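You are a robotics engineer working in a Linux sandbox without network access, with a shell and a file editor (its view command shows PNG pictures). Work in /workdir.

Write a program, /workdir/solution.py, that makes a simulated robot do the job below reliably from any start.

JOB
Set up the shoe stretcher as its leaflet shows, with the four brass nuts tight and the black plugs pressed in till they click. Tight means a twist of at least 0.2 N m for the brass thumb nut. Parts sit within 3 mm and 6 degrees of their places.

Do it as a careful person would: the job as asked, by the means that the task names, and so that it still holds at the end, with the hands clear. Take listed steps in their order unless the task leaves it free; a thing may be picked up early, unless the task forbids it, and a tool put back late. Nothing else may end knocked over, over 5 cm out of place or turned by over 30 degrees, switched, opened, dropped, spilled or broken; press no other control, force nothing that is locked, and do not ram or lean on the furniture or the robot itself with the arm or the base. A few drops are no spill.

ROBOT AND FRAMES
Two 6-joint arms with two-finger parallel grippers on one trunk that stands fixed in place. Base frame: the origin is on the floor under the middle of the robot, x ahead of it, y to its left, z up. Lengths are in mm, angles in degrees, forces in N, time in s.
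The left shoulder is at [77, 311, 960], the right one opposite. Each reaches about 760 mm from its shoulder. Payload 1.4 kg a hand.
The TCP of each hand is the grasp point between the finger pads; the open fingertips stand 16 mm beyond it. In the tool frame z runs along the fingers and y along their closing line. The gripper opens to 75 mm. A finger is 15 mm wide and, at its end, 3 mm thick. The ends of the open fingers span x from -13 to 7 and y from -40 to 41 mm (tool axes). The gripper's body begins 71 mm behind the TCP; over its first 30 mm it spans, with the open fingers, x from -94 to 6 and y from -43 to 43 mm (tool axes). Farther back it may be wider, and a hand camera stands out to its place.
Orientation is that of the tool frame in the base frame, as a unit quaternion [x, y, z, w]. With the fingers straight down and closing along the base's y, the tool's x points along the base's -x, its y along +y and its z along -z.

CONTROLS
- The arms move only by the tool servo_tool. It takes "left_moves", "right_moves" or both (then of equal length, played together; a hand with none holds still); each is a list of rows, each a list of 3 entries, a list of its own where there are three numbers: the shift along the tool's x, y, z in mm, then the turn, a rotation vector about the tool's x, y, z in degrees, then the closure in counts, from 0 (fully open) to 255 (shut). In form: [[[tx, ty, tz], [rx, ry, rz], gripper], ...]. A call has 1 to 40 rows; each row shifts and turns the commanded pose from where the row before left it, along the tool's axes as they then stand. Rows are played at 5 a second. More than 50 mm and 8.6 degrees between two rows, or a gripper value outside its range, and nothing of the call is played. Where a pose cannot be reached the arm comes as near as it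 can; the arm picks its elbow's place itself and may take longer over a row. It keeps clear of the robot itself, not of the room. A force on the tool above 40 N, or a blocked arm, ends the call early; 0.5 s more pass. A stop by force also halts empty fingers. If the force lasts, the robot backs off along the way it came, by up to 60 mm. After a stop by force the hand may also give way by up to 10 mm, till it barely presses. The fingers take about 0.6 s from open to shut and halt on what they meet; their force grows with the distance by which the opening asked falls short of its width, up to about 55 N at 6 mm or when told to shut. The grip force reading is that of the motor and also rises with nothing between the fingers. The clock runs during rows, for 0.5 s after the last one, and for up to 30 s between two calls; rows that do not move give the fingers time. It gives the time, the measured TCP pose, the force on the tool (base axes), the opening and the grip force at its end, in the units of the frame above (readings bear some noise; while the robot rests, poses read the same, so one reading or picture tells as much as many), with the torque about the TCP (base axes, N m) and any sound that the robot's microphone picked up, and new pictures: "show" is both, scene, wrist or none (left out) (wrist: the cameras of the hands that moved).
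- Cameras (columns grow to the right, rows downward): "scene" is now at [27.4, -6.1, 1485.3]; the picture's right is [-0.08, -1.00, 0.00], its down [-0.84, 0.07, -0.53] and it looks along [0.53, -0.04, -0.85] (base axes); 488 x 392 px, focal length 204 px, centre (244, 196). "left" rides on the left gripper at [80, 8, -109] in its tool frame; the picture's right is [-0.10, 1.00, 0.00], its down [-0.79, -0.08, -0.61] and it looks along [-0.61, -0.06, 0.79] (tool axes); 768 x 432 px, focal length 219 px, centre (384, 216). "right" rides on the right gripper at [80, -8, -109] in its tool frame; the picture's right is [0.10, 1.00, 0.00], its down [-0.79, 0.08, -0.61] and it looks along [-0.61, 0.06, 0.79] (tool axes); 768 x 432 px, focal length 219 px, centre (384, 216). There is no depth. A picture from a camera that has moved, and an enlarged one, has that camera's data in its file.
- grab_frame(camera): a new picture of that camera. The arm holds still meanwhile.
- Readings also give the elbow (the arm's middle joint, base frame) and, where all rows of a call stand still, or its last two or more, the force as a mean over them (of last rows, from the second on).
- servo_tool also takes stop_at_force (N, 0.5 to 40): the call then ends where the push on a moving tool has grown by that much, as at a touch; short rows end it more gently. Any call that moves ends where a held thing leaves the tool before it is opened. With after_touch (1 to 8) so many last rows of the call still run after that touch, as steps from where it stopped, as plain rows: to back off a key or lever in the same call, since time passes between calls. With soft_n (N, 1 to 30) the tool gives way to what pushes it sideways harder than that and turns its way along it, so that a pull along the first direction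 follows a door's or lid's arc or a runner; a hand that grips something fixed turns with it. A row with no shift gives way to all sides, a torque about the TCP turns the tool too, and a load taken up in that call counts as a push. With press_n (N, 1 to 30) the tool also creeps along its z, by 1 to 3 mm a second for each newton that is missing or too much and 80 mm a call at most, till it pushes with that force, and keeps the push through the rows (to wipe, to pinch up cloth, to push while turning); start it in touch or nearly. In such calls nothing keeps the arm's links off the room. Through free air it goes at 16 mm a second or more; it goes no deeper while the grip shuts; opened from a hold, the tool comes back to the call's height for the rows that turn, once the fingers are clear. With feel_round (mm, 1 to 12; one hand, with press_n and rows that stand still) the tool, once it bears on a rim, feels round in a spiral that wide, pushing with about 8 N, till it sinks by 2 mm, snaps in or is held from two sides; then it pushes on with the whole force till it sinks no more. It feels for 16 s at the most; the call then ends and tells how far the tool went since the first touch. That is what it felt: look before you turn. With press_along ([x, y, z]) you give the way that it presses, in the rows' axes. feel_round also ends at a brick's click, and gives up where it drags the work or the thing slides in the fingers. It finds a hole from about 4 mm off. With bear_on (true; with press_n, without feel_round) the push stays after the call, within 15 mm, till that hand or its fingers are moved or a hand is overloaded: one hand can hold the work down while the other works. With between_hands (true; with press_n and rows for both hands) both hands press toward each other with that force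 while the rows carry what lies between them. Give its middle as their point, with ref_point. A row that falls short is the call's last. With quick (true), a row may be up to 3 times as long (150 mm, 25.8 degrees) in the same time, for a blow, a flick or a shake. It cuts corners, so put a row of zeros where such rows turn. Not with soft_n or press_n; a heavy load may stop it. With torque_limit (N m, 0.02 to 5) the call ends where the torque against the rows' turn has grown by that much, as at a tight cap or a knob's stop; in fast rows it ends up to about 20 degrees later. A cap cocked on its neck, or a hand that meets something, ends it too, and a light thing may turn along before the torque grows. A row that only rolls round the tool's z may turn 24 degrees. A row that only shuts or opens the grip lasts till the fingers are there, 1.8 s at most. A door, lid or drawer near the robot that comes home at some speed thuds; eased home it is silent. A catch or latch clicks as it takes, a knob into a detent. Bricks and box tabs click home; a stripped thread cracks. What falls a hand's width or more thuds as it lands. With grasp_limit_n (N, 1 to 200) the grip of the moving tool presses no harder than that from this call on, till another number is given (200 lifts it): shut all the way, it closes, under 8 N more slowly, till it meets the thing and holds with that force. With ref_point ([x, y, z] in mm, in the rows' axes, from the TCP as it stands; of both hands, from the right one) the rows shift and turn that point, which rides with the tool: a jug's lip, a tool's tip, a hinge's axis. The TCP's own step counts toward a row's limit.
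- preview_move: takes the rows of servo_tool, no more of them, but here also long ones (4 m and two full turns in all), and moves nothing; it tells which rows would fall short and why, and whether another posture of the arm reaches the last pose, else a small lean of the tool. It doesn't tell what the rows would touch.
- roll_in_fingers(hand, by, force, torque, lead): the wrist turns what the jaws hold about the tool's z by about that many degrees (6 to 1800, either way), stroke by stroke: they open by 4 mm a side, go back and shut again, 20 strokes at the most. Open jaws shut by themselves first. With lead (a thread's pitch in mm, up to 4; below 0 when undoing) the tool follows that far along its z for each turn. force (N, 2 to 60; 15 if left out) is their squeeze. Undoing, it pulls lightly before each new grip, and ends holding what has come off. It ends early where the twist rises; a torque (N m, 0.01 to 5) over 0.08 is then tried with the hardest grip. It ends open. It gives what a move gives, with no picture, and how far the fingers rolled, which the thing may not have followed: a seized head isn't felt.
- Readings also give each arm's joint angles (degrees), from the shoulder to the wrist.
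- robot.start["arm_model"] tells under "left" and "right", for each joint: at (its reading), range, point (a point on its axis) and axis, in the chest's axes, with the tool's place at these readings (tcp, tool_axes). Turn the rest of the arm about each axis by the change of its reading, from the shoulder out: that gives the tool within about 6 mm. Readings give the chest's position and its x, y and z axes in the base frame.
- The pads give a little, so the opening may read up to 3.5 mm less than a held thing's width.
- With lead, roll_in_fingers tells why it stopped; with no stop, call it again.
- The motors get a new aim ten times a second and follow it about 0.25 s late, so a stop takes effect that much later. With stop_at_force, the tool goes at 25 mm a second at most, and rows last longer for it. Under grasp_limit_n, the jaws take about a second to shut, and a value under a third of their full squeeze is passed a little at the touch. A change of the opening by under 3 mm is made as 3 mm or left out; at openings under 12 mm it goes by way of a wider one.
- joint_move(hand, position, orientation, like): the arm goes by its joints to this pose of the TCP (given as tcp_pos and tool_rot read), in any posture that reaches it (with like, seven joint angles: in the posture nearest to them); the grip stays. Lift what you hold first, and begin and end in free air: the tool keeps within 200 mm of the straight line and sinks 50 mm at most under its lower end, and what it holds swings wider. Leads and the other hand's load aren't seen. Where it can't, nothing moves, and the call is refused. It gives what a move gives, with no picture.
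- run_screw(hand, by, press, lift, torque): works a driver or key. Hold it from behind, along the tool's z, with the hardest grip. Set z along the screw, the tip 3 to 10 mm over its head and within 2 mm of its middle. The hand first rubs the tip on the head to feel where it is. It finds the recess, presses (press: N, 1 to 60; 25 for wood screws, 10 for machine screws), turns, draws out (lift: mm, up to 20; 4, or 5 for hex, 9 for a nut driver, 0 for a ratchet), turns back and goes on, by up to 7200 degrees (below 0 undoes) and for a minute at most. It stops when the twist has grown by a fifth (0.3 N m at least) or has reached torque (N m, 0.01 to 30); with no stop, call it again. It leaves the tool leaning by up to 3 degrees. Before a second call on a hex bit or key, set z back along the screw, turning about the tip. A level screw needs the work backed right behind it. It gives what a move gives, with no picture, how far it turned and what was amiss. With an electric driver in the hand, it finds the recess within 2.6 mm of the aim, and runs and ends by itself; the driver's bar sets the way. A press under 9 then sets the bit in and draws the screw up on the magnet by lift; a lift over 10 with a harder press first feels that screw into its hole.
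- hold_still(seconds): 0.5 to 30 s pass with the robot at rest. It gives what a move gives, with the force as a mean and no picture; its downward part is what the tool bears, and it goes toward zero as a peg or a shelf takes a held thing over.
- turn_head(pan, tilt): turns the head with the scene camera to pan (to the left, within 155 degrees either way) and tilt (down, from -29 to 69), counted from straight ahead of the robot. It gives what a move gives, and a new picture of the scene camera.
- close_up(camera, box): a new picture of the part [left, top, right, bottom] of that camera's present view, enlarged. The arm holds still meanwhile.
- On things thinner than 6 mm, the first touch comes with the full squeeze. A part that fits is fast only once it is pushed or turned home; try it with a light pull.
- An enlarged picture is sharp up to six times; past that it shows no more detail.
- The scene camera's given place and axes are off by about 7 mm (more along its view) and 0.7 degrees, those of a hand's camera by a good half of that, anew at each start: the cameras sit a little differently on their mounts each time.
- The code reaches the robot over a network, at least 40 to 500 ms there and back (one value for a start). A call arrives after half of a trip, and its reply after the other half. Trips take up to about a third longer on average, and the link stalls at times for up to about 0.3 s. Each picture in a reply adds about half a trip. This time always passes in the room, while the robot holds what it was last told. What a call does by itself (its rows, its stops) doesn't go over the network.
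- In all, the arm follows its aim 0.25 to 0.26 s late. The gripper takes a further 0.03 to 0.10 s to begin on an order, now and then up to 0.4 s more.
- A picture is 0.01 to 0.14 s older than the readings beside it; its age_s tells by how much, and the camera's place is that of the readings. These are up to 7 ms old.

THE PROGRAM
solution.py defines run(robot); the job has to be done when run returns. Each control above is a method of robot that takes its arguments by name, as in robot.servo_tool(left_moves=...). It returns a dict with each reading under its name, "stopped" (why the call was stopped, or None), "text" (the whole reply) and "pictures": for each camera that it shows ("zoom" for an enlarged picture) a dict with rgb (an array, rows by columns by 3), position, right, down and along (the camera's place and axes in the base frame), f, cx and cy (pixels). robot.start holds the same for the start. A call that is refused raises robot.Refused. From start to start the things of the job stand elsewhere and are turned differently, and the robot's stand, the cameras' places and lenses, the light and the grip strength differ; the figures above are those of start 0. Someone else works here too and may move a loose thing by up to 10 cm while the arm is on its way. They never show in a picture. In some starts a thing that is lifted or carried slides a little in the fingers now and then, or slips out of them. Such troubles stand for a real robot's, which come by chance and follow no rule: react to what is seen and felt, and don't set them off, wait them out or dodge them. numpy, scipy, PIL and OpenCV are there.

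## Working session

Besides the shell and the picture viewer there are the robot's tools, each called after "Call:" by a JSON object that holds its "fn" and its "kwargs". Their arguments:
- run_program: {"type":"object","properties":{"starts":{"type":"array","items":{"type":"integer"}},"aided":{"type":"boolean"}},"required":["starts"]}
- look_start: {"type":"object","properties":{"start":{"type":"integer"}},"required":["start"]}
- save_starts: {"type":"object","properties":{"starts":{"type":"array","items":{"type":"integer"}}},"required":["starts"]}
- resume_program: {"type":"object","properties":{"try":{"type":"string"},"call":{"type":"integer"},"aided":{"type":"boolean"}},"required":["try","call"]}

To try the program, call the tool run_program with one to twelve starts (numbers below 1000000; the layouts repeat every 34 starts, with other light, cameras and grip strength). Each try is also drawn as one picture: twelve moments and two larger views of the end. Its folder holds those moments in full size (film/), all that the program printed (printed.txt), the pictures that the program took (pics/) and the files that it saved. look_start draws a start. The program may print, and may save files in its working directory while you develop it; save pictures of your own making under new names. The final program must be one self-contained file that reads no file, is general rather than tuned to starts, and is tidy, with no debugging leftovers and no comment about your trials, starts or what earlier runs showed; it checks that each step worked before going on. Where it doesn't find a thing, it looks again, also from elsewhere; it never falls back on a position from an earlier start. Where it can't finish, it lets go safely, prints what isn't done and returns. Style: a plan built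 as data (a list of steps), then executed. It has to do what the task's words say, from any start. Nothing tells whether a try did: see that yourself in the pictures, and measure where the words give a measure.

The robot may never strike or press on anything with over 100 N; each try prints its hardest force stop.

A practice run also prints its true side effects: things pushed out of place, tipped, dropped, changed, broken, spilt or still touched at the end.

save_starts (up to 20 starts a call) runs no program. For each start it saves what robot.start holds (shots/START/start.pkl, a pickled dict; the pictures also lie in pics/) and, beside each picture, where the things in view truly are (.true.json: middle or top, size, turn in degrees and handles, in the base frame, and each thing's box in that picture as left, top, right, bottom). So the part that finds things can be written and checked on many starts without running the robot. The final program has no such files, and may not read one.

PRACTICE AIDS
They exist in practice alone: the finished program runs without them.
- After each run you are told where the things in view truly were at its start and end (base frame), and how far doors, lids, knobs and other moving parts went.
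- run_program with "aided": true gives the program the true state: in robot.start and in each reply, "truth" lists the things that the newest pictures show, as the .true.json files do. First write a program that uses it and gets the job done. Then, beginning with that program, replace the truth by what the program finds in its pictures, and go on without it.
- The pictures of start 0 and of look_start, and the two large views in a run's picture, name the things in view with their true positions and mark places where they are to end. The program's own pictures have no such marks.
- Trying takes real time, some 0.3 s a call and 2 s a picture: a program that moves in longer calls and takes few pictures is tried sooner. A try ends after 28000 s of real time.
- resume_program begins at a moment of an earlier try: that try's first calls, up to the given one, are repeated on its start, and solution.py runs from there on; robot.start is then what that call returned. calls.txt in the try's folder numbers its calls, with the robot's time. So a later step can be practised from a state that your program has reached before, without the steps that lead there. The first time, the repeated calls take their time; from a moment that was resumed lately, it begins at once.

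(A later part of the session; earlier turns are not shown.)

```bash
cd /workdir && cat src/a_geometry.py src/b_shapes.py src/c_vision.py
```

```text
from collections import namedtuple
from itertools import product

import cv2
import numpy as np
from scipy import ndimage, stats
from scipy.spatial import ConvexHull
from scipy.spatial.transform import Rotation

# ---------------------------------------------------------------- geometry
# Poses are 4 x 4 matrices (or stacks of them); mm and degrees throughout.


def unit(v):
    return v / np.maximum(np.linalg.norm(v, axis=-1, keepdims=True), 1e-12)


def ramp(x, zero, one):
    return np.clip((x - zero) / (one - zero), 0, 1)


def wrap(angle):
    return (angle + 180) % 360 - 180


def shift(x=0., y=0., z=0.):
    pose = np.zeros(np.broadcast(x, y, z).shape + (4, 4)) + np.eye(4)
    pose[..., 0, 3], pose[..., 1, 3], pose[..., 2, 3] = x, y, z
    return pose


def turn(axis, angle):
    i, j = {"x": (1, 2), "y": (2, 0), "z": (0, 1)}[axis]
    c, s = np.cos(np.radians(angle)), np.sin(np.radians(angle))
    pose = np.zeros(np.shape(angle) + (4, 4)) + np.eye(4)
    pose[..., i, i], pose[..., i, j], pose[..., j, i], pose[..., j, j] = c, -s, s, c
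    return pose


def frame(axes, origin):
    pose = np.zeros(np.shape(axes)[:-2] + (4, 4)) + np.eye(4)
    pose[..., :3, :3], pose[..., :3, 3] = axes, origin
    return pose


def inv(pose):
    axes = np.swapaxes(pose[..., :3, :3], -1, -2)
    return frame(axes, -(axes @ pose[..., :3, 3:])[..., 0])


def at(pose, points):
    return np.asarray(points, float) @ np.swapaxes(pose[..., :3, :3], -1, -2) + (
        pose[:3, 3] if pose.ndim == 2 else pose[..., None, :3, 3])


def twist(six):
    """The pose with this shift and rotation vector."""
    six = np.asarray(six, float)
    axes = Rotation.from_rotvec(six[..., 3:].reshape(-1, 3), degrees=True).as_matrix()
    return frame(axes.reshape(six.shape[:-1] + (3, 3)), six[..., :3])


def untwist(pose):
    vector = Rotation.from_matrix(pose[..., :3, :3].reshape(-1, 3, 3)).as_rotvec(degrees=True)
    return np.concatenate([pose[..., :3, 3], vector.reshape(pose.shape[:-2] + (3,))], -1)


def spread(*deviations):
    return np.diag(np.square(np.array(deviations, float)))


def carried(covariance, pose):
    """The covariance of a small twist of a frame, as felt by a frame at pose in it."""
    axes, (x, y, z) = pose[:3, :3].T, np.radians(pose[:3, 3])
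    lever = np.array([[0, z, -y], [-z, 0, x], [y, -x, 0]])
    carry = np.block([[axes, axes @ lever], [np.zeros((3, 3)), axes]])
    return carry @ covariance @ carry.T


def heading(pose):
    return np.degrees(np.arctan2(pose[..., 1, 0], pose[..., 0, 0]))


def lean(pose):
    return np.degrees(np.arccos(np.clip(pose[..., 2, 2], -1, 1)))


def circle(radius, z, x=0., y=0., n=24):
    a = np.arange(n) * 2 * np.pi / n
    return np.c_[x + radius * np.cos(a), y + radius * np.sin(a), np.full(n, float(z))]


def lathe(profile, x=0., y=0., n=24):
    return np.vstack([circle(radius, z, x, y, n) for radius, z in profile])


def box(xs, ys, zs):
    return np.array([(x, y, z) for x in xs for y in ys for z in zs], float)


class Solid:
    """A convex piece, with points sampled along its edges."""

    def __init__(self, points, stuff=None, step=2.):
        hull = ConvexHull(points)
        self.stuff, self.points = stuff, hull.points[hull.vertices]
        self.planes = hull.equations[np.unique(hull.equations.round(4), axis=0, return_index=True)[1]]
        self.centre = (self.points.min(0) + self.points.max(0)) / 2
        self.radius = np.linalg.norm(self.points - self.centre, axis=1).max()
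        face, k = np.nonzero(hull.neighbors > np.arange(len(hull.neighbors))[:, None])
        one, two = hull.equations[face, :3], hull.equations[hull.neighbors[face, k], :3]
        a, b = (hull.points[hull.simplices[face, (k + i) % 3]] for i in (1, 2))
        length = np.linalg.norm(b - a, axis=1)
        count = np.ceil(length / step).astype(int) * ((one * two).sum(1) < 1 - 1e-7)
        edge = np.repeat(np.arange(len(a)), count)
        part = (np.arange(len(edge)) - np.repeat(np.cumsum(count) - count, count) + .5) / count[edge]
        self.samples = a[edge] + part[:, None] * (b - a)[edge]
        self.along, self.length = unit(b - a)[edge], length[edge] / count[edge]
        self.one, self.two = one[edge], two[edge]

    def outline(self, eye):
        """Points, directions, outward directions and lengths of the outline as seen from eye."""
        ray = eye - self.samples
        k = ((self.one * ray).sum(1) > 0) != ((self.two * ray).sum(1) > 0)
        return self.samples[k], self.along[k], (self.one + self.two)[k], self.length[k]

    def hides(self, eye, points, grow):
        ray = points - eye
        t = np.clip(((self.centre - eye) * ray).sum(1) / (ray * ray).sum(1), 0, 1)
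        near = np.linalg.norm(eye + t[:, None] * ray - self.centre, axis=1) < self.radius + grow
        if near.any():
            rate = ray[near] @ self.planes[:, :3].T
            rate[np.abs(rate) < 1e-9] = 1e-9
            t = (grow - self.planes[:, :3] @ eye - self.planes[:, 3]) / rate
            near[near] = np.where(rate < 0, t, 0).max(1) < np.minimum(np.where(rate > 0, t, 1).min(1), 1)
        return near


class Shape:
    """Convex pieces and the mouths of holes (x, y, radius) in a top face of height top(x)."""

    def __init__(self, solids, holes=(), top=None):
        self.solids, self.holes = solids, np.array(holes, float).reshape(-1, 3)
        self.points = np.vstack([solid.points for solid in solids])
        self.centre = (self.points.min(0) + self.points.max(0)) / 2
        self.radius = np.linalg.norm(self.points - self.centre, axis=1).max()
        self.top, self.rims = top, []
        for x, y, radius in holes:
            rim, out = circle(radius, 0, x, y, 16), circle(1, 0, n=16)
            rim[:, 2] = top(rim[:, 0])
            out[:, 2] = top(rim[:, 0] + out[:, 0]) - rim[:, 2]
            along = unit(np.roll(rim, -1, 0) - np.roll(rim, 1, 0))
            self.rims.append((rim, along, out, np.full(16, radius * np.pi / 8)))


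# ---------------------------------------------------------------- the kit
# The world frame is the base plate's: origin in the middle of its top, x away from the robot.
# A wooden or metal part has its origin at the foot of its rear hole and x toward its toe.

TABLE = -17.
PIN_HOLE, PLUG_HOLE = 4.45, 3.35
STRETCHER = 66.
HEEL_POST, INSTEP_POST, POST_TOP = -108., -8., 62.
DOWEL_TOP, PIN_TOP = 38.6, 16.6
INNER_PIN, OUTER_PIN = (-3., 39.), (-3., 95.)


def block(stuff, outline, height, slopes, rounding, holes, side=1):
    """A prism whose top falls off from given x on and whose upper edge is rounded."""
    def top(x):
        return height - sum(slope * np.maximum(0, x - start) for start, slope in slopes) + 0 * x

    rim = np.array(outline, float)
    ahead = unit(np.roll(rim, -1, 0) - rim)
    behind = np.roll(ahead, 1, 0)
    out = (ahead + behind)[:, ::-1] * (-1, 1) / (1 + (ahead * behind).sum(1))[:, None]
    out /= np.maximum(1, np.linalg.norm(out, axis=1, keepdims=True) / 1.5)
    layers = [np.c_[rim, 0 * rim[:, 0]]]
    for inset, drop in ((0, 1), (.3, .3), (1, 0)) if rounding[0] > 1 else ((0, 1), (1, 0)):
        ring = rim - inset * rounding[0] * out
        layers.append(np.c_[ring, top(ring[:, 0]) - drop * rounding[1]])
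    return Shape([Solid(np.vstack(layers) * (1, side, 1), stuff)], [(x, side * y, r) for x, y, r in holes], top)


def bevelled(shape, start, slope):
    """A block with its top cut off by a plane that falls from x = start on."""
    def top(x):
        return shape.top(x) - slope * np.maximum(0, x - start)

    points = shape.points
    over = points[:, 2] - shape.top(start) + slope * (points[:, 0] - start)
    above, below = over > 0, over <= 0
    part = over[above, None] / (over[above, None] - over[below])
    cut = points[above, None] + part[..., None] * (points[below] - points[above, None])
    return Shape([Solid(np.vstack([points[below], cut.reshape(-1, 3)]), shape.solids[0].stuff)], shape.holes, top)


def mirrored(half):
    return half + [(x, -y) for x, y in half[::-1] if y]


def outer_toe(side):
    outline = [(-17.3, 2), (-14.2, 11.8), (.1, 14.2), (21, 17.5), (35.5, 18.8), (50.2, 18.4), (66.5, 16),
               (78.2, 12.9), (89.9, 8.7), (100.5, 3.7), (110.8, -2.3), (123.1, -12), (129.4, -22),
               (128.6, -26.8), (101.2, -27.4), (74.4, -26.8), (59.8, -25.3), (47.1, -23.3), (19.4, -18.4),
               (-.8, -13.8), (-13.3, -7.6)]
    holes = [(0, 0, PIN_HOLE), (95, -11, PIN_HOLE), (59.3, 0, PLUG_HOLE)]
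    return block("wood", outline, 26, [(70, .08), (104, .12)], (4.6, 3.1), holes, side)


def inner_toe(side):
    outline = [(-17.2, 1), (-14.5, 6.8), (-1.1, 12.1), (19.1, 17), (46.2, 21.3), (62.7, 23.6), (75.9, 24.2),
               (100, 24.5), (123.1, 24), (135.2, 22.7), (136.2, 7.7), (128.2, -3), (117, -9.4), (106, -13.7),
               (92.6, -15.9), (79.8, -17), (69, -17.2), (54.5, -17.3), (37.8, -16.5), (9.3, -12.9), (-14.6, -9)]
    holes = [(0, 0, PIN_HOLE), (101, 5, PIN_HOLE), (67.2, .7, PLUG_HOLE)]
    return block("wood", outline, 26, [(76, .09), (92, .1)], (3.7, 2.8), holes, side)


HEEL = mirrored([(-26.1, 0), (-25.1, 9.6), (-22.3, 17), (-17.1, 22.8), (-9.4, 26.3), (0, 28.2), (11, 29),
                 (28.6, 28.9), (42.7, 28.3), (45.5, 16), (46, 0)])
INSTEP = mirrored([(-18.3, 0), (-17.5, 11.5), (-14.3, 20.9), (-8.8, 26.8), (-1.5, 29.2), (12, 28.9), (21.8, 28.1),
                   (34.9, 24.3), (42.1, 18.1), (45.6, 8.4), (46.1, 0)])
HEEL_HOLES = [(0, 0, PIN_HOLE), (24, 0, PIN_HOLE)]
INSTEP_HOLES = [(0, 0, PIN_HOLE), (22, 0, PIN_HOLE)]

SHAPES = {
    "heel riser": block("blue", HEEL, 12, [], (.5, .5), HEEL_HOLES),
    "heel block": block("wood", HEEL, 34, [], (7.7, 6.8), HEEL_HOLES),
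    "instep block": bevelled(block("brown", INSTEP, 20, [], (8, 5.5), INSTEP_HOLES), 14.9, .29),
    "wedge": block("grey", mirrored([(-12.1, 13.6), (31.1, 6.6)]), 26, [], (.6, .7), INSTEP_HOLES),
    "plug stand": block("grey", mirrored([(-17.3, 12), (-16.1, 14.8), (-13.3, 16), (63.3, 16), (66.1, 14.8), (67.3, 12)]),
                       17, [], (.6, .7), [(0, 0, 3.6), (50, 0, 3.6)]),
    "left inner toe": inner_toe(1),
    "right inner toe": inner_toe(-1),
    "left outer toe": outer_toe(1),
    "right outer toe": outer_toe(-1),
    # The plug's origin is under its head, the nut's in its lower face.
    "plug": Shape([Solid(lathe([(9, 0), (9, 7.8), (7.1, 11.2), (3.3, 12.7), (.5, 13)]), "black", 1.5),
                   Solid(lathe([(3, 0), (3, -8), (1.9, -9.1)], n=12), "black", 1.5)]),
    "nut": Shape([Solid(lathe([(13.5, 4.4), (13.5, 13.3), (12.8, 14)]), "brass", 1.5),
                  Solid(lathe([(9, 0), (9, 4.9)]), "brass", 1.5)], [(0, 0, 4.25)], lambda x: 14 + 0 * x),
}

NEEDED = [kind for kind in SHAPES if kind != "plug stand"]

PINS = [(x, side * y, top) for side in (1, -1) for x, y, top in (
    (HEEL_POST, STRETCHER, POST_TOP), (HEEL_POST + 24, STRETCHER, DOWEL_TOP),
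    (INSTEP_POST, STRETCHER, POST_TOP), (INSTEP_POST + 22, STRETCHER, DOWEL_TOP),
    (*INNER_PIN, PIN_TOP), (98, 44, PIN_TOP), (*OUTER_PIN, PIN_TOP), (92, 84, PIN_TOP))]


def base_plate():
    slab = [lathe([(15, TABLE), (15, -.7), (14.3, 0)], x, y, 16) for x in (-135, 135) for y in (-110, 110)]
    tips = [lathe([(4, top - 15)] * (top == POST_TOP) + [(3.9, top - 1.55), (3.1, top)], x, y, 16)
            for x, y, top in PINS]
    return Shape([Solid(np.vstack(slab), "red", 4)] + [Solid(tip, "steel") for tip in tips])


PLATE = base_plate()
FITTINGS = Shape([Solid(lathe([(4, 0), (4, top)], x, y, 8)) for x, y, top in PINS]
                 + [Solid(box((-58, -26), (y - 6, y + 6), (0, 12))) for y in (STRETCHER, -STRETCHER)]
                 + [Solid(lathe([(6, 0), (6, 4)], x, 0, 8)) for x in (-135, 135)])


def finger(side, gap):
    """The tip, the root and the rear wing of a finger, from sections (z, x from, x to, inside, outside)."""
    pieces = ([(16, -2.8, 5, .5, 2.2), (14.8, -4.9, 6, .1, 2.8), (4, -14.4, 6, 0, 5.3), (-13, -29.8, 5.9, .8, 7.9)],
              [(-13, -29.8, 5.9, .8, 7.9), (-33, -49, 6, 1.8, 16), (-55, -70, 6, 3, 24), (-66, -70, 6, 3, 24)],
              [(-42, -66, -50, 2, 19), (-52, -94, -50, 3, 24), (-66, -94, -50, 3, 24)])
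    return [np.vstack([box((a, b), side * (gap / 2 + np.array([inside, outside])), (z,))
                       for z, a, b, inside, outside in piece]) for piece in pieces]


PALM = box((-94, 6.5), (-42, 42), (-56, -86))


def hand_shape(gap):
    return Shape([Solid(piece) for side in (1, -1) for piece in finger(side, gap)] + [Solid(PALM)])


def fingers_shape(gap):
    return Shape([Solid(piece, "black") for side in (1, -1) for piece in finger(side, gap)[:2]])


# ---------------------------------------------------------------- vision


class View:
    """A picture with its lens, white-balanced."""

    def __init__(self, picture, white=None):
        raw = np.asarray(picture["rgb"])
        self.f, self.centre = picture["f"], np.array([picture["cx"], picture["cy"]]) - .5
        self.size = np.array(raw.shape[1::-1])
        self.white = white_of(raw) if white is None else white
        self.rgb = cv2.GaussianBlur(raw.astype(np.float32), (0, 0), .7) / np.float32(self.white)
        u, _, v = np.linalg.svd(np.array([picture["right"], picture["down"], picture["along"]]).T)
        self.given = frame(u @ v, picture["position"])

    def pixels(self, points):
        return self.f * points[..., :2] / np.maximum(points[..., 2:], 1e-3) + self.centre

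    def shows(self, points, margin=4):
        pixels = self.pixels(points)
        return (points[..., 2] > 10) & (pixels > margin).all(-1) & (pixels < self.size - 1 - margin).all(-1)

    def sample(self, pixels):
        pixels = pixels.astype(np.float32)
        return cv2.remap(self.rgb, pixels[..., 0], pixels[..., 1], cv2.INTER_LINEAR, borderMode=cv2.BORDER_REPLICATE)


def white_of(rgb):
    colours = cv2.blur(rgb, (3, 3))[::3, ::3].reshape(-1, 3).astype(float)
    colours = colours[colours.max(1) < 250]
    colours = colours[colours.min(1) >= np.percentile(colours.min(1), 85)]
    return np.median(colours / colours.mean(1, keepdims=True), 0)


def tones(rgb):
    """Hue and saturation."""
    total = rgb.sum(-1) + 12
    a, b = (rgb[..., 0] - rgb[..., 1]) / total, (rgb[..., 1] - rgb[..., 2]) / total
    return np.degrees(np.arctan2(b, a)), np.hypot(a, b)


HUES = {"red": (-45, -25, 12, 22, .04, .11), "wood": (24, 36, 62, 70, .04, .10),
        "brown": (4, 12, 34, 46, .03, .08), "brass": (45, 60, 95, 110, .15, .25),
        "blue": (-165, -150, -105, -90, .06, .16)}


def likeness(stuff, rgb):
    hue, saturation = tones(rgb)
    if stuff in HUES:
        a, b, c, d, pale, full = HUES[stuff]
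        return np.minimum(ramp(hue, a, b), ramp(hue, d, c)) * ramp(saturation, pale, full)
    if stuff == "steel":
        return ramp(saturation, .17, .06)
    return -1.6 * np.log(rgb.max(-1) + 8)


def find_edges(view, stuff, pixels, normals, reach):
    """How far along its normal each point has an edge with stuff on the inner side, and how clearly."""
    w = 3
    steps = np.arange(-reach - w, reach + w + 1.)
    rgb = view.sample(pixels[:, None] + steps[:, None] * normals[:, None])
    change = np.linalg.norm(rgb[:, w + 1:1 - w] - rgb[:, w - 1:-w - 1], axis=-1)
    contrast = change / (rgb[:, w:-w].mean(-1) + 30)
    if stuff == "grey":
        clear = ramp(contrast, 0, .3)
    elif stuff == "brass":
        clear = 1.2 * np.sqrt(contrast)
    else:
        sums = np.cumsum(np.pad(likeness(stuff, rgb), ((0, 0), (1, 0))), 1)
        k = np.arange(w, len(steps) - w)
        clear = np.minimum((sums[:, k] - sums[:, k - w] - sums[:, k + w + 1] + sums[:, k + 1]) / w, 1)
    steps, rows = steps[w:-w], np.arange(len(pixels))
    k = (clear * (1 - .4 * (steps / reach) ** 2)).argmax(1)
    strength = ramp(clear[rows, k], .2, .6)
    k = np.clip((change * (np.abs(steps - steps[k][:, None]) <= 1)).argmax(1), 1, len(steps) - 2)
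    a, b, c = change[rows, k - 1], change[rows, k], change[rows, k + 1]
    return steps[k] + np.clip(.5 * (a - c) / np.minimum(a - 2 * b + c, -1e-3), -.6, .6), strength


def visible_edges(view, shape, pose, cover):
    """The shape's outline and hole rims that the view should show, by stuff; cover: (shape, pose) in the way."""
    eye = inv(pose)[:3, 3]
    groups = [(solid.stuff, solid.outline(eye)) for solid in shape.solids]
    groups += [("hole", rim) for rim in shape.rims if unit(eye - rim[0][0])[2] > .25]
    stuffs = np.concatenate([np.full(len(group[0]), stuff, "U5") for stuff, group in groups])
    owner = np.concatenate([np.full(len(group[0]), i) for i, (_, group) in enumerate(groups)])
    points, along, out, length = (np.concatenate(column) for column in zip(*(group for _, group in groups)))
    keep = view.shows(at(pose, points))
    keep &= (stuffs != "steel") | (out[:, 2] > -.5)
    for i, solid in enumerate(shape.solids if len(shape.solids) > 1 else ()):
        test = keep & (owner != i) & (stuffs != "hole")
        keep[test] = ~solid.hides(eye, points[test], .4)
        if solid.stuff == "black":
            keep[test & keep] = ~solid.hides(eye, eye + 2 * (points[test & keep] - eye), .4)
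    for other, other_pose in cover:
        into = inv(other_pose) @ pose
        for solid in other.solids:
            keep[keep] = ~solid.hides(at(into, eye), at(into, points[keep]), 1.)
    return stuffs[keep], points[keep], along[keep], out[keep], length[keep]


class Fit:
    """A pose of a shape in a camera: what the picture tells of it, and how much of the outline bears it out."""

    def __init__(self, pose, told=np.zeros((6, 6)), share=0., length=0., holes=0.):
        self.pose, self.told, self.share, self.length, self.holes = pose, told, share, length, holes


def track(view, shape, guess, doubt, cover=(), widths=(6, 3, 1.5, 1)):
    """Fits the shape's pose in the camera to the picture's edges, searching within widths (mm) in turn."""
    pose, prior, fit = guess, np.linalg.inv(doubt), Fit(guess)
    for width in widths:
        stuffs, points, along, out, length = visible_edges(view, shape, pose, cover)
        if len(points) < 6:
            return Fit(pose)
        seen = at(pose, points)
        normals = np.cross(seen, along @ pose[:3, :3].T)
        normals = unit(normals[:, :2] * np.sign((normals * (out @ pose[:3, :3].T)).sum(1))[:, None])
        pixels, scale = view.pixels(seen), view.f / seen[:, 2]
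        strength = np.zeros(len(points))
        for stuff in np.unique(stuffs):
            k = stuffs == stuff
            reach = min(width, 4 if stuff == "hole" else 8 if stuff == "steel" else width) * np.median(scale[k])
            cue = "brass" if shape is SHAPES["nut"] else stuff
            offset, strength[k] = find_edges(view, cue, pixels[k], normals[k], int(np.clip(reach, 2, 60)))
            pixels[k] += offset[:, None] * normals[k]
        strength *= (stuffs != "steel") | (width <= 8)
        length = length * np.linalg.norm(np.cross(unit(seen), along @ pose[:3, :3].T), axis=1)
        noise = np.hypot(.35, scale * max(.2, width / 5))
        weight = strength * length / np.where(stuffs == "red", 12, np.where(np.isin(stuffs, ("hole", "steel")), 3, 6))
        for _ in range(4):
            seen = at(pose, points)
            miss = ((pixels - view.pixels(seen)) * normals).sum(1)
            pull = np.c_[normals, -(normals * seen[:, :2]).sum(1) / seen[:, 2]] * view.f / seen[:, 2:] @ pose[:3, :3]
            slope = np.c_[pull, np.radians(np.cross(points, pull))]
            trust = weight / noise ** 2 / (1 + (miss / noise / 2) ** 2) ** 2
            told = slope.T @ (trust[:, None] * slope)
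            pose = pose @ twist(np.linalg.solve(told + prior, slope.T @ (trust * miss) - prior @ untwist(inv(guess) @ pose)))
        agree = length * (strength > .3) * (np.abs(miss) < .6 + np.where(stuffs == "brass", .9, .5) * scale)
        rims = np.isin(stuffs, ("hole", "steel"))
        fit = Fit(pose, told, agree.sum() / length.sum(), agree.sum(), agree[rims].sum() / max(length[rims].sum(), 1))
    return fit
```

```bash
cd /workdir && cat src/d_arm.py src/e_search.py
```

```text
# ---------------------------------------------------------------- the arms

SIDES = {"left": -1, "right": 1}
LOWEST = np.array([-148, -88, 29, -88, 2, -118.])
HIGHEST = np.array([173, 118, 175, 88, 178, 118.])
PARKED = np.array([-60, -10, 105, 75, 90, 0.])
UPPER_ARM, FOREARM, ELBOW_OFFSET, WRIST, TCP = 264., 245., 60., 74., (44., 0., 166.4)
STIFFNESS = np.radians([80, 80, 80, 10, 10, 10])
MASSES = ((1, (0, 0, 130), 1.4), (2, (-50, 0, 125), 1.), (3, (0, 0, 50), .45), (4, (0, 0, 30), .4),
          (5, (0, 0, 70), .7))


class Trouble(Exception):
    """Something did not go as planned."""


def links(sign, q):
    """The frames of the six links and of the tool, in the robot's base frame."""
    steps = (shift(60, -300 * sign, 960) @ turn("z", sign * q[..., 0]), shift(x=20) @ turn("y", q[..., 1]),
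             shift(z=UPPER_ARM) @ turn("y", q[..., 2]), shift(-ELBOW_OFFSET, 0, FOREARM) @ turn("y", q[..., 3]),
             shift(z=WRIST) @ turn("x", sign * (q[..., 4] - 90)), turn("z", sign * q[..., 5]), shift(*TCP))
    frames = [steps[0]]
    for step in steps[1:]:
        frames.append(frames[-1] @ step)
    return frames


def angles(sign, tool):
    """The joint angles for a tool pose in the robot's base frame; NaN beyond reach."""
    wrist = (tool @ shift(*np.negative(TCP)))[..., :3, 3] - (60, -300 * sign, 960)
    swing = np.degrees(np.arctan2(wrist[..., 1], wrist[..., 0]))
    local = turn("z", -swing) @ tool
    aside = -np.degrees(np.arcsin(np.clip(local[..., 1, 2], -1, 1)))
    pitch = np.arctan2(local[..., 0, 2], local[..., 2, 2]) % (2 * np.pi)
    out = np.hypot(wrist[..., 0], wrist[..., 1]) - 20 - WRIST * np.sin(pitch)
    up = wrist[..., 2] - WRIST * np.cos(pitch)
    fore = np.hypot(FOREARM, ELBOW_OFFSET)
    cosine = (out ** 2 + up ** 2 - UPPER_ARM ** 2 - fore ** 2) / (2 * UPPER_ARM * fore)
    bend = np.arccos(np.where(np.abs(cosine) <= 1, cosine, np.nan))
    shoulder = np.degrees(np.arctan2(out, up) - np.arctan2(fore * np.sin(bend), UPPER_ARM + fore * np.cos(bend)))
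    elbow = np.degrees(bend + np.arctan2(ELBOW_OFFSET, FOREARM))
    roll = heading(turn("x", -aside) @ turn("y", -np.degrees(pitch)) @ local)
    return np.stack([sign * swing, shoulder, elbow, np.degrees(pitch) - shoulder - elbow, 90 + sign * aside,
                     sign * roll], -1)


def joint_axes(sign, frames):
    return [factor * link[..., :3, k] for link, k, factor in zip(frames, (2, 1, 1, 1, 0, 2), (sign, 1, 1, 1, sign, sign))]


def gravity(sign, q):
    """The torque (N m) of the arm's weight on each joint."""
    frames = links(sign, q)
    axes, torque = joint_axes(sign, frames), np.zeros(q.shape)
    for k, centre, mass in MASSES:
        place = (frames[k] @ np.append(centre, 1))[..., :3]
        for j in range(1, k + 1):
            arm = place - frames[j][..., :3, 3]
            torque[..., j] += mass * 9.81e-3 * (arm[..., 0] * axes[j][..., 1] - arm[..., 1] * axes[j][..., 0])
    return torque


def within(q, margin=3.):
    return ((q > LOWEST + margin) & (q < HIGHEST - margin)).all(-1)


def hand_pose(yaw, tilt):
    """Fingers down and closing across the heading yaw, leaning by tilt so that they point along it."""
    return turn("z", yaw) @ turn("y", 180 - np.asarray(tilt, float))


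class Calibration:
    """Where a hand and its camera truly are for given joint readings, learnt from views of the plate.

    The unknowns: each joint's offset, sag under load and play, the camera's mount, and the arm's base.
    The arm is set up so that its offsets leave the hand's home place as read, which ties the base to them."""

    USUAL = np.r_[0, .2, -.5, 0, 0, 0, 0, .04, .06, .42, .55, 0, -.14, -.06, -.02, -.06, -.13, -.09,
                  0, 0, 0, -.15, 0, 0, 1, 0, -1, 0, -.85, 0]
    DOUBT = spread(.5, .7, .6, 3.5, 1.5, 2.5, .001, .03, .05, .15, .3, .001, *[.04] * 6,
                   3, 3, 3.5, .3, .35, .35, 10, 10, 2.5, .35, .5, 1)
    WOBBLE = spread(.45, .45, .45, .1, .1, .1)

    def __init__(self, sign, base):
        self.sign, self.base = sign, base
        self.mount = frame(np.array([[.0998 * sign, -.7882, -.6073], [.995, .0791 * sign, .0609 * sign],
                                     [0, -.6103, .7922]]), (80, -7.8 * sign, -109.4))
        self.mount = twist(untwist(self.mount))
        self.tie = np.array([(0, -4.9 * sign, 0), (.5, 0, 1), (4.5, 0, 1.6), (4.15, 0, -.7), (0, 2.3 * sign, 0), (0, -.7 * sign, 0)])
        self.values, self.doubt = self.USUAL.copy(), self.DOUBT.copy()
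        self.views, self.finger_views = [], []

    def tool(self, q, play, load=None, values=None):
        v = self.values if values is None else values
        load = gravity(self.sign, q) if load is None else load
        true = q + v[..., :6] + v[..., 6:12] * load + v[..., 12:18] * play
        return self.robot(v) @ links(self.sign, true)[6]

    def robot(self, values=None):
        v, shoulder = self.values if values is None else values, shift(60, -300 * self.sign, 960)
        return self.base @ shoulder @ shift(*np.moveaxis(v[..., :6] @ self.tie, -1, 0)) @ twist(v[..., 24:30]) @ inv(shoulder)

    def frames(self, q):
        true = q + self.values[:6] + self.values[6:12] * gravity(self.sign, q)
        return [self.robot() @ link for link in links(self.sign, true)]

    def camera(self, values=None):
        return self.mount @ twist((self.values if values is None else values)[..., 18:24])

    def joints(self, tool, play=0.):
        v = self.values
        true = angles(self.sign, inv(self.robot()) @ tool)
        return true - v[:6] - v[6:12] * gravity(self.sign, true - v[:6]) - v[12:18] * play

    def varied(self):
        return self.values + np.vstack([np.zeros(30), .01 * np.eye(30)])

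    def camera_doubt(self, q, play):
        """The covariance of the camera's pose, in its own frame."""
        cameras = self.tool(q, play, values=self.varied()) @ self.camera(self.varied())
        slope = untwist(inv(cameras[0]) @ cameras[1:]).T / .01
        return slope @ self.doubt @ slope.T + carried(self.WOBBLE, self.mount)

    def learn(self, q, play, fit):
        """Takes in a fit of the plate."""
        wobble = carried(self.WOBBLE, self.mount @ fit.pose)
        told = np.linalg.inv(np.linalg.inv(fit.told + 1e-6 * np.eye(6)) + wobble)
        self.views.append((q, play.copy(), gravity(self.sign, q), fit.pose, np.linalg.cholesky(told).T))
        self.solve()

    def learn_fingers(self, fit):
        """Takes in a fit of the hand's own fingertips."""
        told = np.linalg.inv(np.linalg.inv(fit.told + 1e-6 * np.eye(6)) + spread(.3, .2, .3, .3, .3, .3))
        self.finger_views.append((fit.pose, np.linalg.cholesky(told).T))
        self.solve()

    def solve(self):
        prior = np.linalg.inv(self.DOUBT)
        for _ in range(3):
            varied, misses = self.varied()[:, None], []
            if self.views:
                q, play, load, pose, root = (np.array(column) for column in zip(*self.views))
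                miss = untwist(self.tool(q, play, load, varied) @ self.camera(varied) @ pose)
                misses.append((root @ miss[..., None])[..., 0])
            if self.finger_views:
                pose, root = (np.array(column) for column in zip(*self.finger_views))
                misses.append((root @ untwist(self.camera(varied) @ pose)[..., None])[..., 0])
            miss = np.concatenate(misses, 1)
            slope = ((miss[1:] - miss[0]) / .01).reshape(30, -1).T
            trust = np.repeat(1 / (1 + (miss[0] ** 2).sum(1) / 30), 6)
            self.doubt = np.linalg.inv(prior + slope.T @ (trust[:, None] * slope))
            self.values = self.values - self.doubt @ (slope.T @ (trust * miss[0].ravel()) + prior @ (self.values - self.USUAL))


def lag(sign, q, way):
    """How far a joint's command must lead it to move it that way against its friction."""
    load = gravity(sign, q)
    return way * (np.array([.28, .6, .8, 1.1, 1., .78]) + (0, .11, 0, .1, .1, 0) * np.abs(load)) - (0, .03, 0, 0, 0, 0) * load


class Arm:
    """One arm: its readings, its commanded pose, moves that allow for its friction, and tool poses that have failed."""

    def __init__(self, link, name):
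        self.link, self.name, self.sign = link, name, SIDES[name]
        self.q, self.play, self.grip, self.white = None, np.zeros(6), 0, None
        self.calibration, self.bias, self.misses = Calibration(self.sign, np.eye(4)), np.zeros(3), 0
        self.shunned = []

    def read(self, reply):
        self.measured = frame(Rotation.from_quat(reply[self.name + "_tool_rot"]).as_matrix(), reply[self.name + "_tcp_pos"])
        coarse = np.delete(np.array(reply[self.name + "_joint angles"], float), 2)
        tools = links(self.sign, coarse + np.vstack([np.zeros(6), .01 * np.eye(6)]))[6]
        scale = 1 / np.array([.1, .1, .1, .035, .035, .035])
        slope = (untwist(inv(tools[0]) @ tools[1:]) * scale).T / .01
        miss = untwist(inv(tools[0]) @ self.measured) * scale
        q = coarse + np.linalg.solve(slope.T @ slope + np.eye(6) / .03 ** 2, slope.T @ miss)
        if self.q is None:
            self.command = self.measured
        else:
            self.play = np.clip(self.play + (q - self.q) / .12, -1, 1)
        self.q, self.gap = q, reply[self.name + "_finger_gap"]
        self.force = np.array(reply.get(self.name + "_mean force", reply[self.name + "_force"]))
        self.torque = np.array(reply[self.name + "_ft_torque"])

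    def tool(self):
        return self.calibration.tool(self.q, self.play)

    def camera(self):
        return self.tool() @ self.calibration.camera()

    def shoulder(self):
        return self.calibration.frames(self.q)[0][:3, 3]

    def correct(self, miss):
        """Learns by how much the hand misses its aims at the place where it is."""
        self.misses += 1
        self.bias = np.clip(self.bias + np.clip(miss, -4, 4) * max(1 / (self.misses + .8), .3), -7, 7)

    def send(self, commands, grip=None, rest=2, **options):
        """Plays commanded joint angles, one row each; the reason if the robot stopped."""
        if not np.isfinite(commands).all():
            raise Trouble("the place is out of reach")
        self.grip = self.grip if grip is None else grip
        poses = list(links(self.sign, np.array(commands))[6]) if len(commands) else []
        rows = []
        for pose in poses:
            step = untwist(inv(self.command) @ pose)
            n = int(max(np.linalg.norm(step[:3]) / 45, np.linalg.norm(step[3:]) / 8)) + 1
            for k in range(n, 0, -1):
                step = untwist(inv(self.command) @ pose) / k
                rows.append([step[:3].tolist(), step[3:].tolist(), self.grip])
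                self.command = self.command @ twist(step)
        rows += [[[0, 0, 0], [0, 0, 0], self.grip]] * rest
        for first in range(0, len(rows), 40):
            reply = self.link.call("servo_tool", **{self.name + "_moves": rows[first:first + 40]}, **options)
            if reply["stopped"] or any("out of reach" in key for key in reply):
                for arm in self.link.arms.values():
                    arm.relax()
                if reply["stopped"] or first + 40 < len(poses):
                    return reply["stopped"] or "the arm fell short"
        return None

    def relax(self):
        """Makes the pose where the hand stands the commanded one."""
        self.command = self.measured
        try:
            self.link.call("joint_move", hand=self.name, position=self.command[:3, 3].tolist(),
                           orientation=Rotation.from_matrix(self.command[:3, :3]).as_quat().tolist())
        except self.link.robot.Refused:
            pass

    def yielding(self, q, point, force, torque=(0, 0, 0)):
        """How far the commands must lead the soft joints for the hand to exert this wrench at a world point."""
        frames, robot = links(self.sign, q), inv(self.calibration.base)
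        point, force, torque = at(robot, point), robot[:3, :3] @ force, robot[:3, :3] @ torque
        return np.stack([(axis * (np.cross(point - link[..., :3, 3], force) / 1000 + torque)).sum(-1)
                         for link, axis in zip(frames, joint_axes(self.sign, frames))], -1) / STIFFNESS

    def lead(self, path):
        """The commands that take the joints along a path of joint angles."""
        where, way, ways = self.q.copy(), np.zeros(6), []
        for q in path:
            moves = np.abs(q - where) > (.04, .04, .05, .1, .1, .2)
            way = np.where(moves, np.sign(q - where), way)
            where = np.where(moves, q, where)
            ways.append(way)
        return path + lag(self.sign, path, np.array(ways))

    def swing_path(self, start, end, step=30.):
        tools = links(self.sign, start + np.linspace(0, 1, 9)[:, None] * (end - start))[6]
        moves = untwist(inv(tools[:-1]) @ tools[1:])
        length = np.maximum(np.linalg.norm(moves[:, :3], axis=1), 5 * np.linalg.norm(moves[:, 3:], axis=1)).sum()
        return start + np.linspace(0, 1, int(length / step) + 2)[1:, None] * (end - start)

    def line_path(self, start, end, step):
        move = untwist(inv(start) @ end)
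        n = int(max(np.linalg.norm(move[:3]), 3 * np.linalg.norm(move[3:])) / step) + 1
        poses = start @ twist(np.linspace(0, 1, n + 1)[:, None] * move)
        path = self.calibration.joints(poses)
        return self.calibration.joints(poses[1:], np.clip(self.play + (path[1:] - path[0]) / .12, -1, 1))

    def swing(self, q, **options):
        return self.send(self.lead(self.swing_path(self.q, q)), **options)

    def line(self, end, step=8., **options):
        return self.send(self.lead(self.line_path(self.tool(), end, step)), **options)

    def set_grip(self, gap, **options):
        return self.send([], int(round(np.clip(255 * (1 - gap / 75), 0, 255))), **{"rest": 4} | options)

    def look(self, points=None):
        """A picture of the hand's camera, enlarged to the given world points."""
        if points is None:
            return View(self.link.call("grab_frame", camera=self.name)["pictures"][self.name], self.white)
        return self.link.zoom(self.name, at(inv(self.camera()), points), self.white)


class Link:
    """The robot, with every reply passed on to the arms."""

    def __init__(self, robot):
        self.robot, self.heard = robot, []
        self.lenses = {name: View(picture, np.ones(3)) for name, picture in robot.start["pictures"].items()}
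        self.arms = {name: Arm(self, name) for name in SIDES}
        for arm in self.arms.values():
            arm.read(robot.start)

    def call(self, control, **arguments):
        reply = getattr(self.robot, control)(**arguments)
        self.heard += [reply["heard"]] if "heard" in reply else []
        if "left_tcp_pos" in reply:
            for arm in self.arms.values():
                arm.read(reply)
        return reply

    def zoom(self, camera, points, white):
        """A picture enlarged to points given in the camera's frame."""
        lens = self.lenses[camera]
        pixels = np.clip(lens.pixels(points), 0, lens.size)
        half = lens.size * np.clip((np.ptp(pixels, axis=0) / lens.size).max(), 1 / 6, 1) / 2
        middle = np.clip((pixels.min(0) + pixels.max(0)) / 2, half, lens.size - half)
        corners = [int(round(v)) for v in (*(middle - half), *(middle + half))]
        return View(self.call("close_up", camera=camera, box=corners)["pictures"]["zoom"], white)

    def overview(self, points):
        """One large picture of the head's camera, joined from enlargements, that shows the points (base frame)."""
        picture = self.call("grab_frame", camera="scene")["pictures"]["scene"]
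        lens, zoom = View(picture), 5
        pixels = np.clip(lens.pixels(at(inv(lens.given), points)), 0, lens.size)
        tile = lens.size // zoom
        count = np.minimum(np.ceil(np.ptp(pixels, axis=0) / (tile - 1)), zoom).astype(int)
        size = count * (tile - 1) + 1
        corner = np.clip((pixels.min(0) + pixels.max(0) - size) / 2, 0, lens.size - size).astype(int)
        whole = dict(picture, rgb=np.zeros((*(size[::-1] * zoom), 3), np.uint8), f=lens.f * zoom,
                     cx=(picture["cx"] - corner[0]) * zoom, cy=(picture["cy"] - corner[1]) * zoom)
        for place in np.ndindex(*count):
            first = corner + place * (tile - 1)
            part = self.call("close_up", camera="scene", box=[*first.tolist(), *(first + tile).tolist()])["pictures"]["zoom"]
            k = whole["f"] / part["f"]
            move = [[k, 0, whole["cx"] - .5 - k * (part["cx"] - .5)], [0, k, whole["cy"] - .5 - k * (part["cy"] - .5)]]
            same = picture["rgb"][first[1]:first[1] + tile[1], first[0]:first[0] + tile[0]]
            cv2.warpAffine(cv2.convertScaleAbs(part["rgb"], alpha=same.mean() / part["rgb"].mean()), np.array(move),
                           whole["rgb"].shape[1::-1], whole["rgb"], cv2.INTER_LINEAR, cv2.BORDER_TRANSPARENT)
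        return whole


# ---------------------------------------------------------------- finding the parts

RESTING = {kind: shift(-shape.centre[0], -shape.centre[1]) for kind, shape in SHAPES.items()}
RESTING["plug"] = shift(z=9) @ turn("y", -90) @ shift(z=-4)
STOCK = {kind: 1 if "toe" in kind else 4 if kind in ("plug", "nut") else 2 for kind in SHAPES}
CELL, SURE = 2., 1.32
SEARCHED = (-260, -520), (310, 520)


def resting(kind, x, y, yaw):
    """The pose of a loose part with its middle at x, y; a plug lies with its stem along yaw."""
    return shift(x, y, TABLE) @ turn("z", yaw) @ RESTING[kind]


def spot(kind, pose):
    """The x, y and yaw of a loose part."""
    flat = pose @ inv(RESTING[kind])
    return flat[0, 3], flat[1, 3], heading(flat)


def rise(kind, pose):
    """How far over the table a loose part lies."""
    return (pose @ inv(RESTING[kind]))[2, 3] - TABLE


def tipped(angle):
    """The pose of a plug that leans on its dome, in the frame of one that lies flat at that place."""
    pose = turn("y", -90 - angle) @ shift(z=-4)
    return inv(RESTING["plug"]) @ shift(z=-at(pose, SHAPES["plug"].points)[:, 2].min()) @ pose


def disc(radius):
    n = 2 * int(round(radius / CELL)) + 1
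    return cv2.getStructuringElement(cv2.MORPH_ELLIPSE, (n, n))


def polygon(shape, corners):
    mask = np.zeros(shape, np.uint8)
    hull = cv2.convexHull(np.round(16 * corners[:, 1::-1]).astype(np.int32))
    return cv2.fillConvexPoly(mask, hull, 1, shift=4)


class Plan:
    """A view redrawn on a level plane of the world; rows run along x and columns along y."""

    def __init__(self, view, camera, low, high, z, cover=()):
        self.low, self.z, self.eye = np.array(low, float), z, camera[:3, 3]
        x, y = np.meshgrid(*(np.arange(a, b, CELL) for a, b in zip(low, high)), indexing="ij")
        self.points = np.stack([x, y, z + 0 * x], -1)
        seen = at(inv(camera), self.points.reshape(-1, 3)).reshape(self.points.shape)
        self.rgb, self.valid = view.sample(view.pixels(seen)), view.shows(seen, 1)
        for shape, pose in cover:
            for solid in shape.solids:
                self.valid[self.valid] = ~solid.hides(inv(pose)[:3, 3], at(inv(pose), seen[self.valid]), 1.)
        self.colourless = ramp(tones(self.rgb)[1], .11, .05)

    def cells(self, points):
        """Where world points appear in the plan."""
        ray = points - self.eye
        return (self.eye[:2] + ray[..., :2] * (self.z - self.eye[2]) / np.minimum(ray[..., 2:], -1) - self.low) / CELL

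    def contrast(self, brightness):
        """How much lighter each cell is than its wider surroundings, as a logarithm."""
        light = np.where(self.valid, np.log(brightness + 8), 0).astype(np.float32)
        ground = cv2.morphologyEx(cv2.medianBlur(light, 3), cv2.MORPH_CLOSE, np.ones((31, 31), np.uint8))
        return light - cv2.blur(cv2.morphologyEx(ground, cv2.MORPH_OPEN, np.ones((21, 21), np.uint8)), (9, 9))

    def likeness(self, stuff):
        if stuff == "black":
            on_colour = 1 - cv2.blur(self.colourless, (21, 21))
            return ramp(self.contrast(self.rgb.max(-1)) - .45 * on_colour, -.5, -1.) * self.colourless
        if stuff == "grey":
            return ramp(np.abs(self.contrast(self.rgb.min(-1))), .06, .2) * self.colourless
        return likeness(stuff, self.rgb)

    def pits(self):
        light = np.log(self.rgb.sum(-1) + 24)
        return ramp(cv2.morphologyEx(light, cv2.MORPH_BLACKHAT, disc(8)), .25, .8) * self.valid


def suggest(view, camera, kind, low, high, cover):
    """Rough poses with their middles between low and high where the view looks like this kind of part."""
    shape = SHAPES[kind]
    stuff, reach = shape.solids[0].stuff, shape.radius + 30
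    top = TABLE + (9 if kind == "plug" else shape.points[:, 2].max())
    plan = Plan(view, camera, np.subtract(low, reach), np.add(high, reach), top, cover)
    like, pits = plan.likeness(stuff) * plan.valid, plan.pits().astype(np.float32)
    like = np.where(plan.valid, like, .3).astype(np.float32)
    if stuff == "grey":
        seeds = cv2.dilate(np.uint8((pits > .5) & (cv2.blur(plan.colourless, (11, 11)) > .8)),
                           disc(5.5 + np.abs(shape.holes[:, 0] - shape.centre[0]).max()))
    else:
        seeds = cv2.morphologyEx(np.uint8(like > .5), cv2.MORPH_OPEN, disc(4))
        if stuff == "black":
            seeds &= 1 - cv2.dilate(cv2.erode(seeds, disc(22)), disc(26))
        seeds = cv2.dilate(seeds, disc(6))
    half, found = int(reach / CELL), []
    seeds[:half], seeds[-half:], seeds[:, :half], seeds[:, -half:] = 0, 0, 0, 0
    for rows, columns in ndimage.find_objects(ndimage.label(seeds)[0]):
        around = slice(rows.start - half, rows.stop + half), slice(columns.start - half, columns.stop + half)
        middle = plan.points[rows, columns].mean((0, 1))
        yaws = np.arange(0, 360, 360 if kind == "nut" else 5 if "toe" in kind else 10)
        scores = []
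        for yaw in yaws:
            pose = resting(kind, *middle[:2], yaw)
            origin, size = plan.cells(middle) - half, (2 * half + 1,) * 2
            pieces = [polygon(size, plan.cells(at(pose, solid.points)) - origin) for solid in shape.solids]
            body = np.max(pieces, 0)
            holes = sum((polygon(size, plan.cells(at(pose, rim[0] - rim[2])) - origin) for rim in shape.rims), 0 * body)
            ring = cv2.dilate(body, disc(6)) - cv2.dilate(body, disc(2))
            weights = (body > holes) / body.sum() - .7 * ring / ring.sum()
            score = cv2.matchTemplate(like[around], weights.astype(np.float32), cv2.TM_CCORR)
            if shape.rims:
                weights = holes / holes.sum() - 3 * (body > cv2.dilate(holes, disc(2))) / body.sum()
                score += (.9 if stuff == "grey" else .3) * cv2.matchTemplate(pits[around], weights.astype(np.float32), cv2.TM_CCORR)
            scores.append(score * seeds[rows, columns])
        scores = np.array(scores)
        peaks = scores == ndimage.maximum_filter(scores, (7, 9, 9), mode=("wrap", "nearest", "nearest"))
        peaks = np.argwhere(peaks & (scores > max(.5, scores.max() - .3)))
        for k, i, j in sorted(peaks, key=lambda peak: -scores[tuple(peak)])[:8]:
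            found.append((scores[k, i, j], resting(kind, *plan.points[rows, columns][i, j, :2], yaws[k])))
    return found


def settle(view, camera, kind, flat, cover, widths=(5, 3, 1.5, 1), tip=np.eye(4)):
    """Fits a part that rests on the table, or raised on other things; gives its flat pose in the world and the fit."""
    raised = rise(kind, flat) > 1
    up, slant = (.5, .4) if not raised else (1.5, .4) if kind == "plug" else (4, 10)
    doubt = carried(spread(5, 5, up, slant, slant, .01 if kind == "nut" else 10), RESTING[kind] @ tip)
    fit = track(view, SHAPES[kind], inv(camera) @ flat @ tip, doubt, cover, widths)
    flat = camera @ fit.pose @ inv(tip)
    return flat if raised else resting(kind, *spot(kind, flat)), fit


class Part:
    """A part of the kit. Tip is how it leans from lying flat; a plug is ambiguous until its two ends are told apart."""

    def __init__(self, kind, pose, merit=1.):
        self.kind, self.pose, self.merit = kind, pose, merit
        self.tip, self.fitted, self.ambiguous = np.eye(4), False, kind == "plug"

    @property
    def shape(self):
        return SHAPES[self.kind]

    def middle(self):
        return at(self.pose, self.shape.centre)

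    def overlaps(self, other):
        return any((solid.planes @ np.append(at(inv(a.pose), b.middle()), 1)).max() < 5
                   for a, b in ((self, other), (other, self)) for solid in a.shape.solids)


def find_parts(view, camera, kinds, low, high, cover=(), rises=(0,), possible=lambda part: True):
    """The parts of these kinds that the view shows at about these heights over the table, the surest first."""
    found = []
    for kind in kinds:
        for (score, flat), height in product(suggest(view, camera, kind, low, high, cover), rises):
            ray = camera[:3, 3] - at(flat, SHAPES[kind].centre)
            pose, fit = settle(view, camera, kind, shift(*ray * height / ray[2]) @ flat, cover,
                               (9, 6, 4, 3, 1.5, 1) if height else (5, 3, 1.5, 1))
            rims = fit.holes if SHAPES[kind].rims else fit.share
            found.append(Part(kind, pose, fit.share + .5 * rims + .5 * min(score, 1) - .12 * (height > 0)))
    found, kept = filter(possible, found), []
    for part in sorted(found, key=lambda part: -part.merit):
        if not any(part.overlaps(other) for other in kept):
            kept.append(part)
    return kept


def find_plate(view, height=757.):
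    """The pose of the base plate in the head's camera, or None."""
    plan = Plan(view, view.given, (150, -500), (850, 500), height)
    red = cv2.morphologyEx(np.uint8(plan.valid * plan.likeness("red") > .5), cv2.MORPH_OPEN, disc(10))
    labels, count = ndimage.label(red)
    if not count:
        return None
    cells = plan.points[labels == np.bincount(labels.ravel())[1:].argmax() + 1][:, :2]
    (x, y), _, angle = cv2.minAreaRect(cells.astype(np.float32))
    guess = inv(view.given) @ shift(x, y, height) @ turn("z", (angle + 45) % 90 - 45)
    fit = track(view, PLATE, guess, spread(15, 15, 15, .7, .7, 3), (), (14, 9, 6, 3, 1.5, 1))
    return fit.pose if fit.share > .5 else None
```

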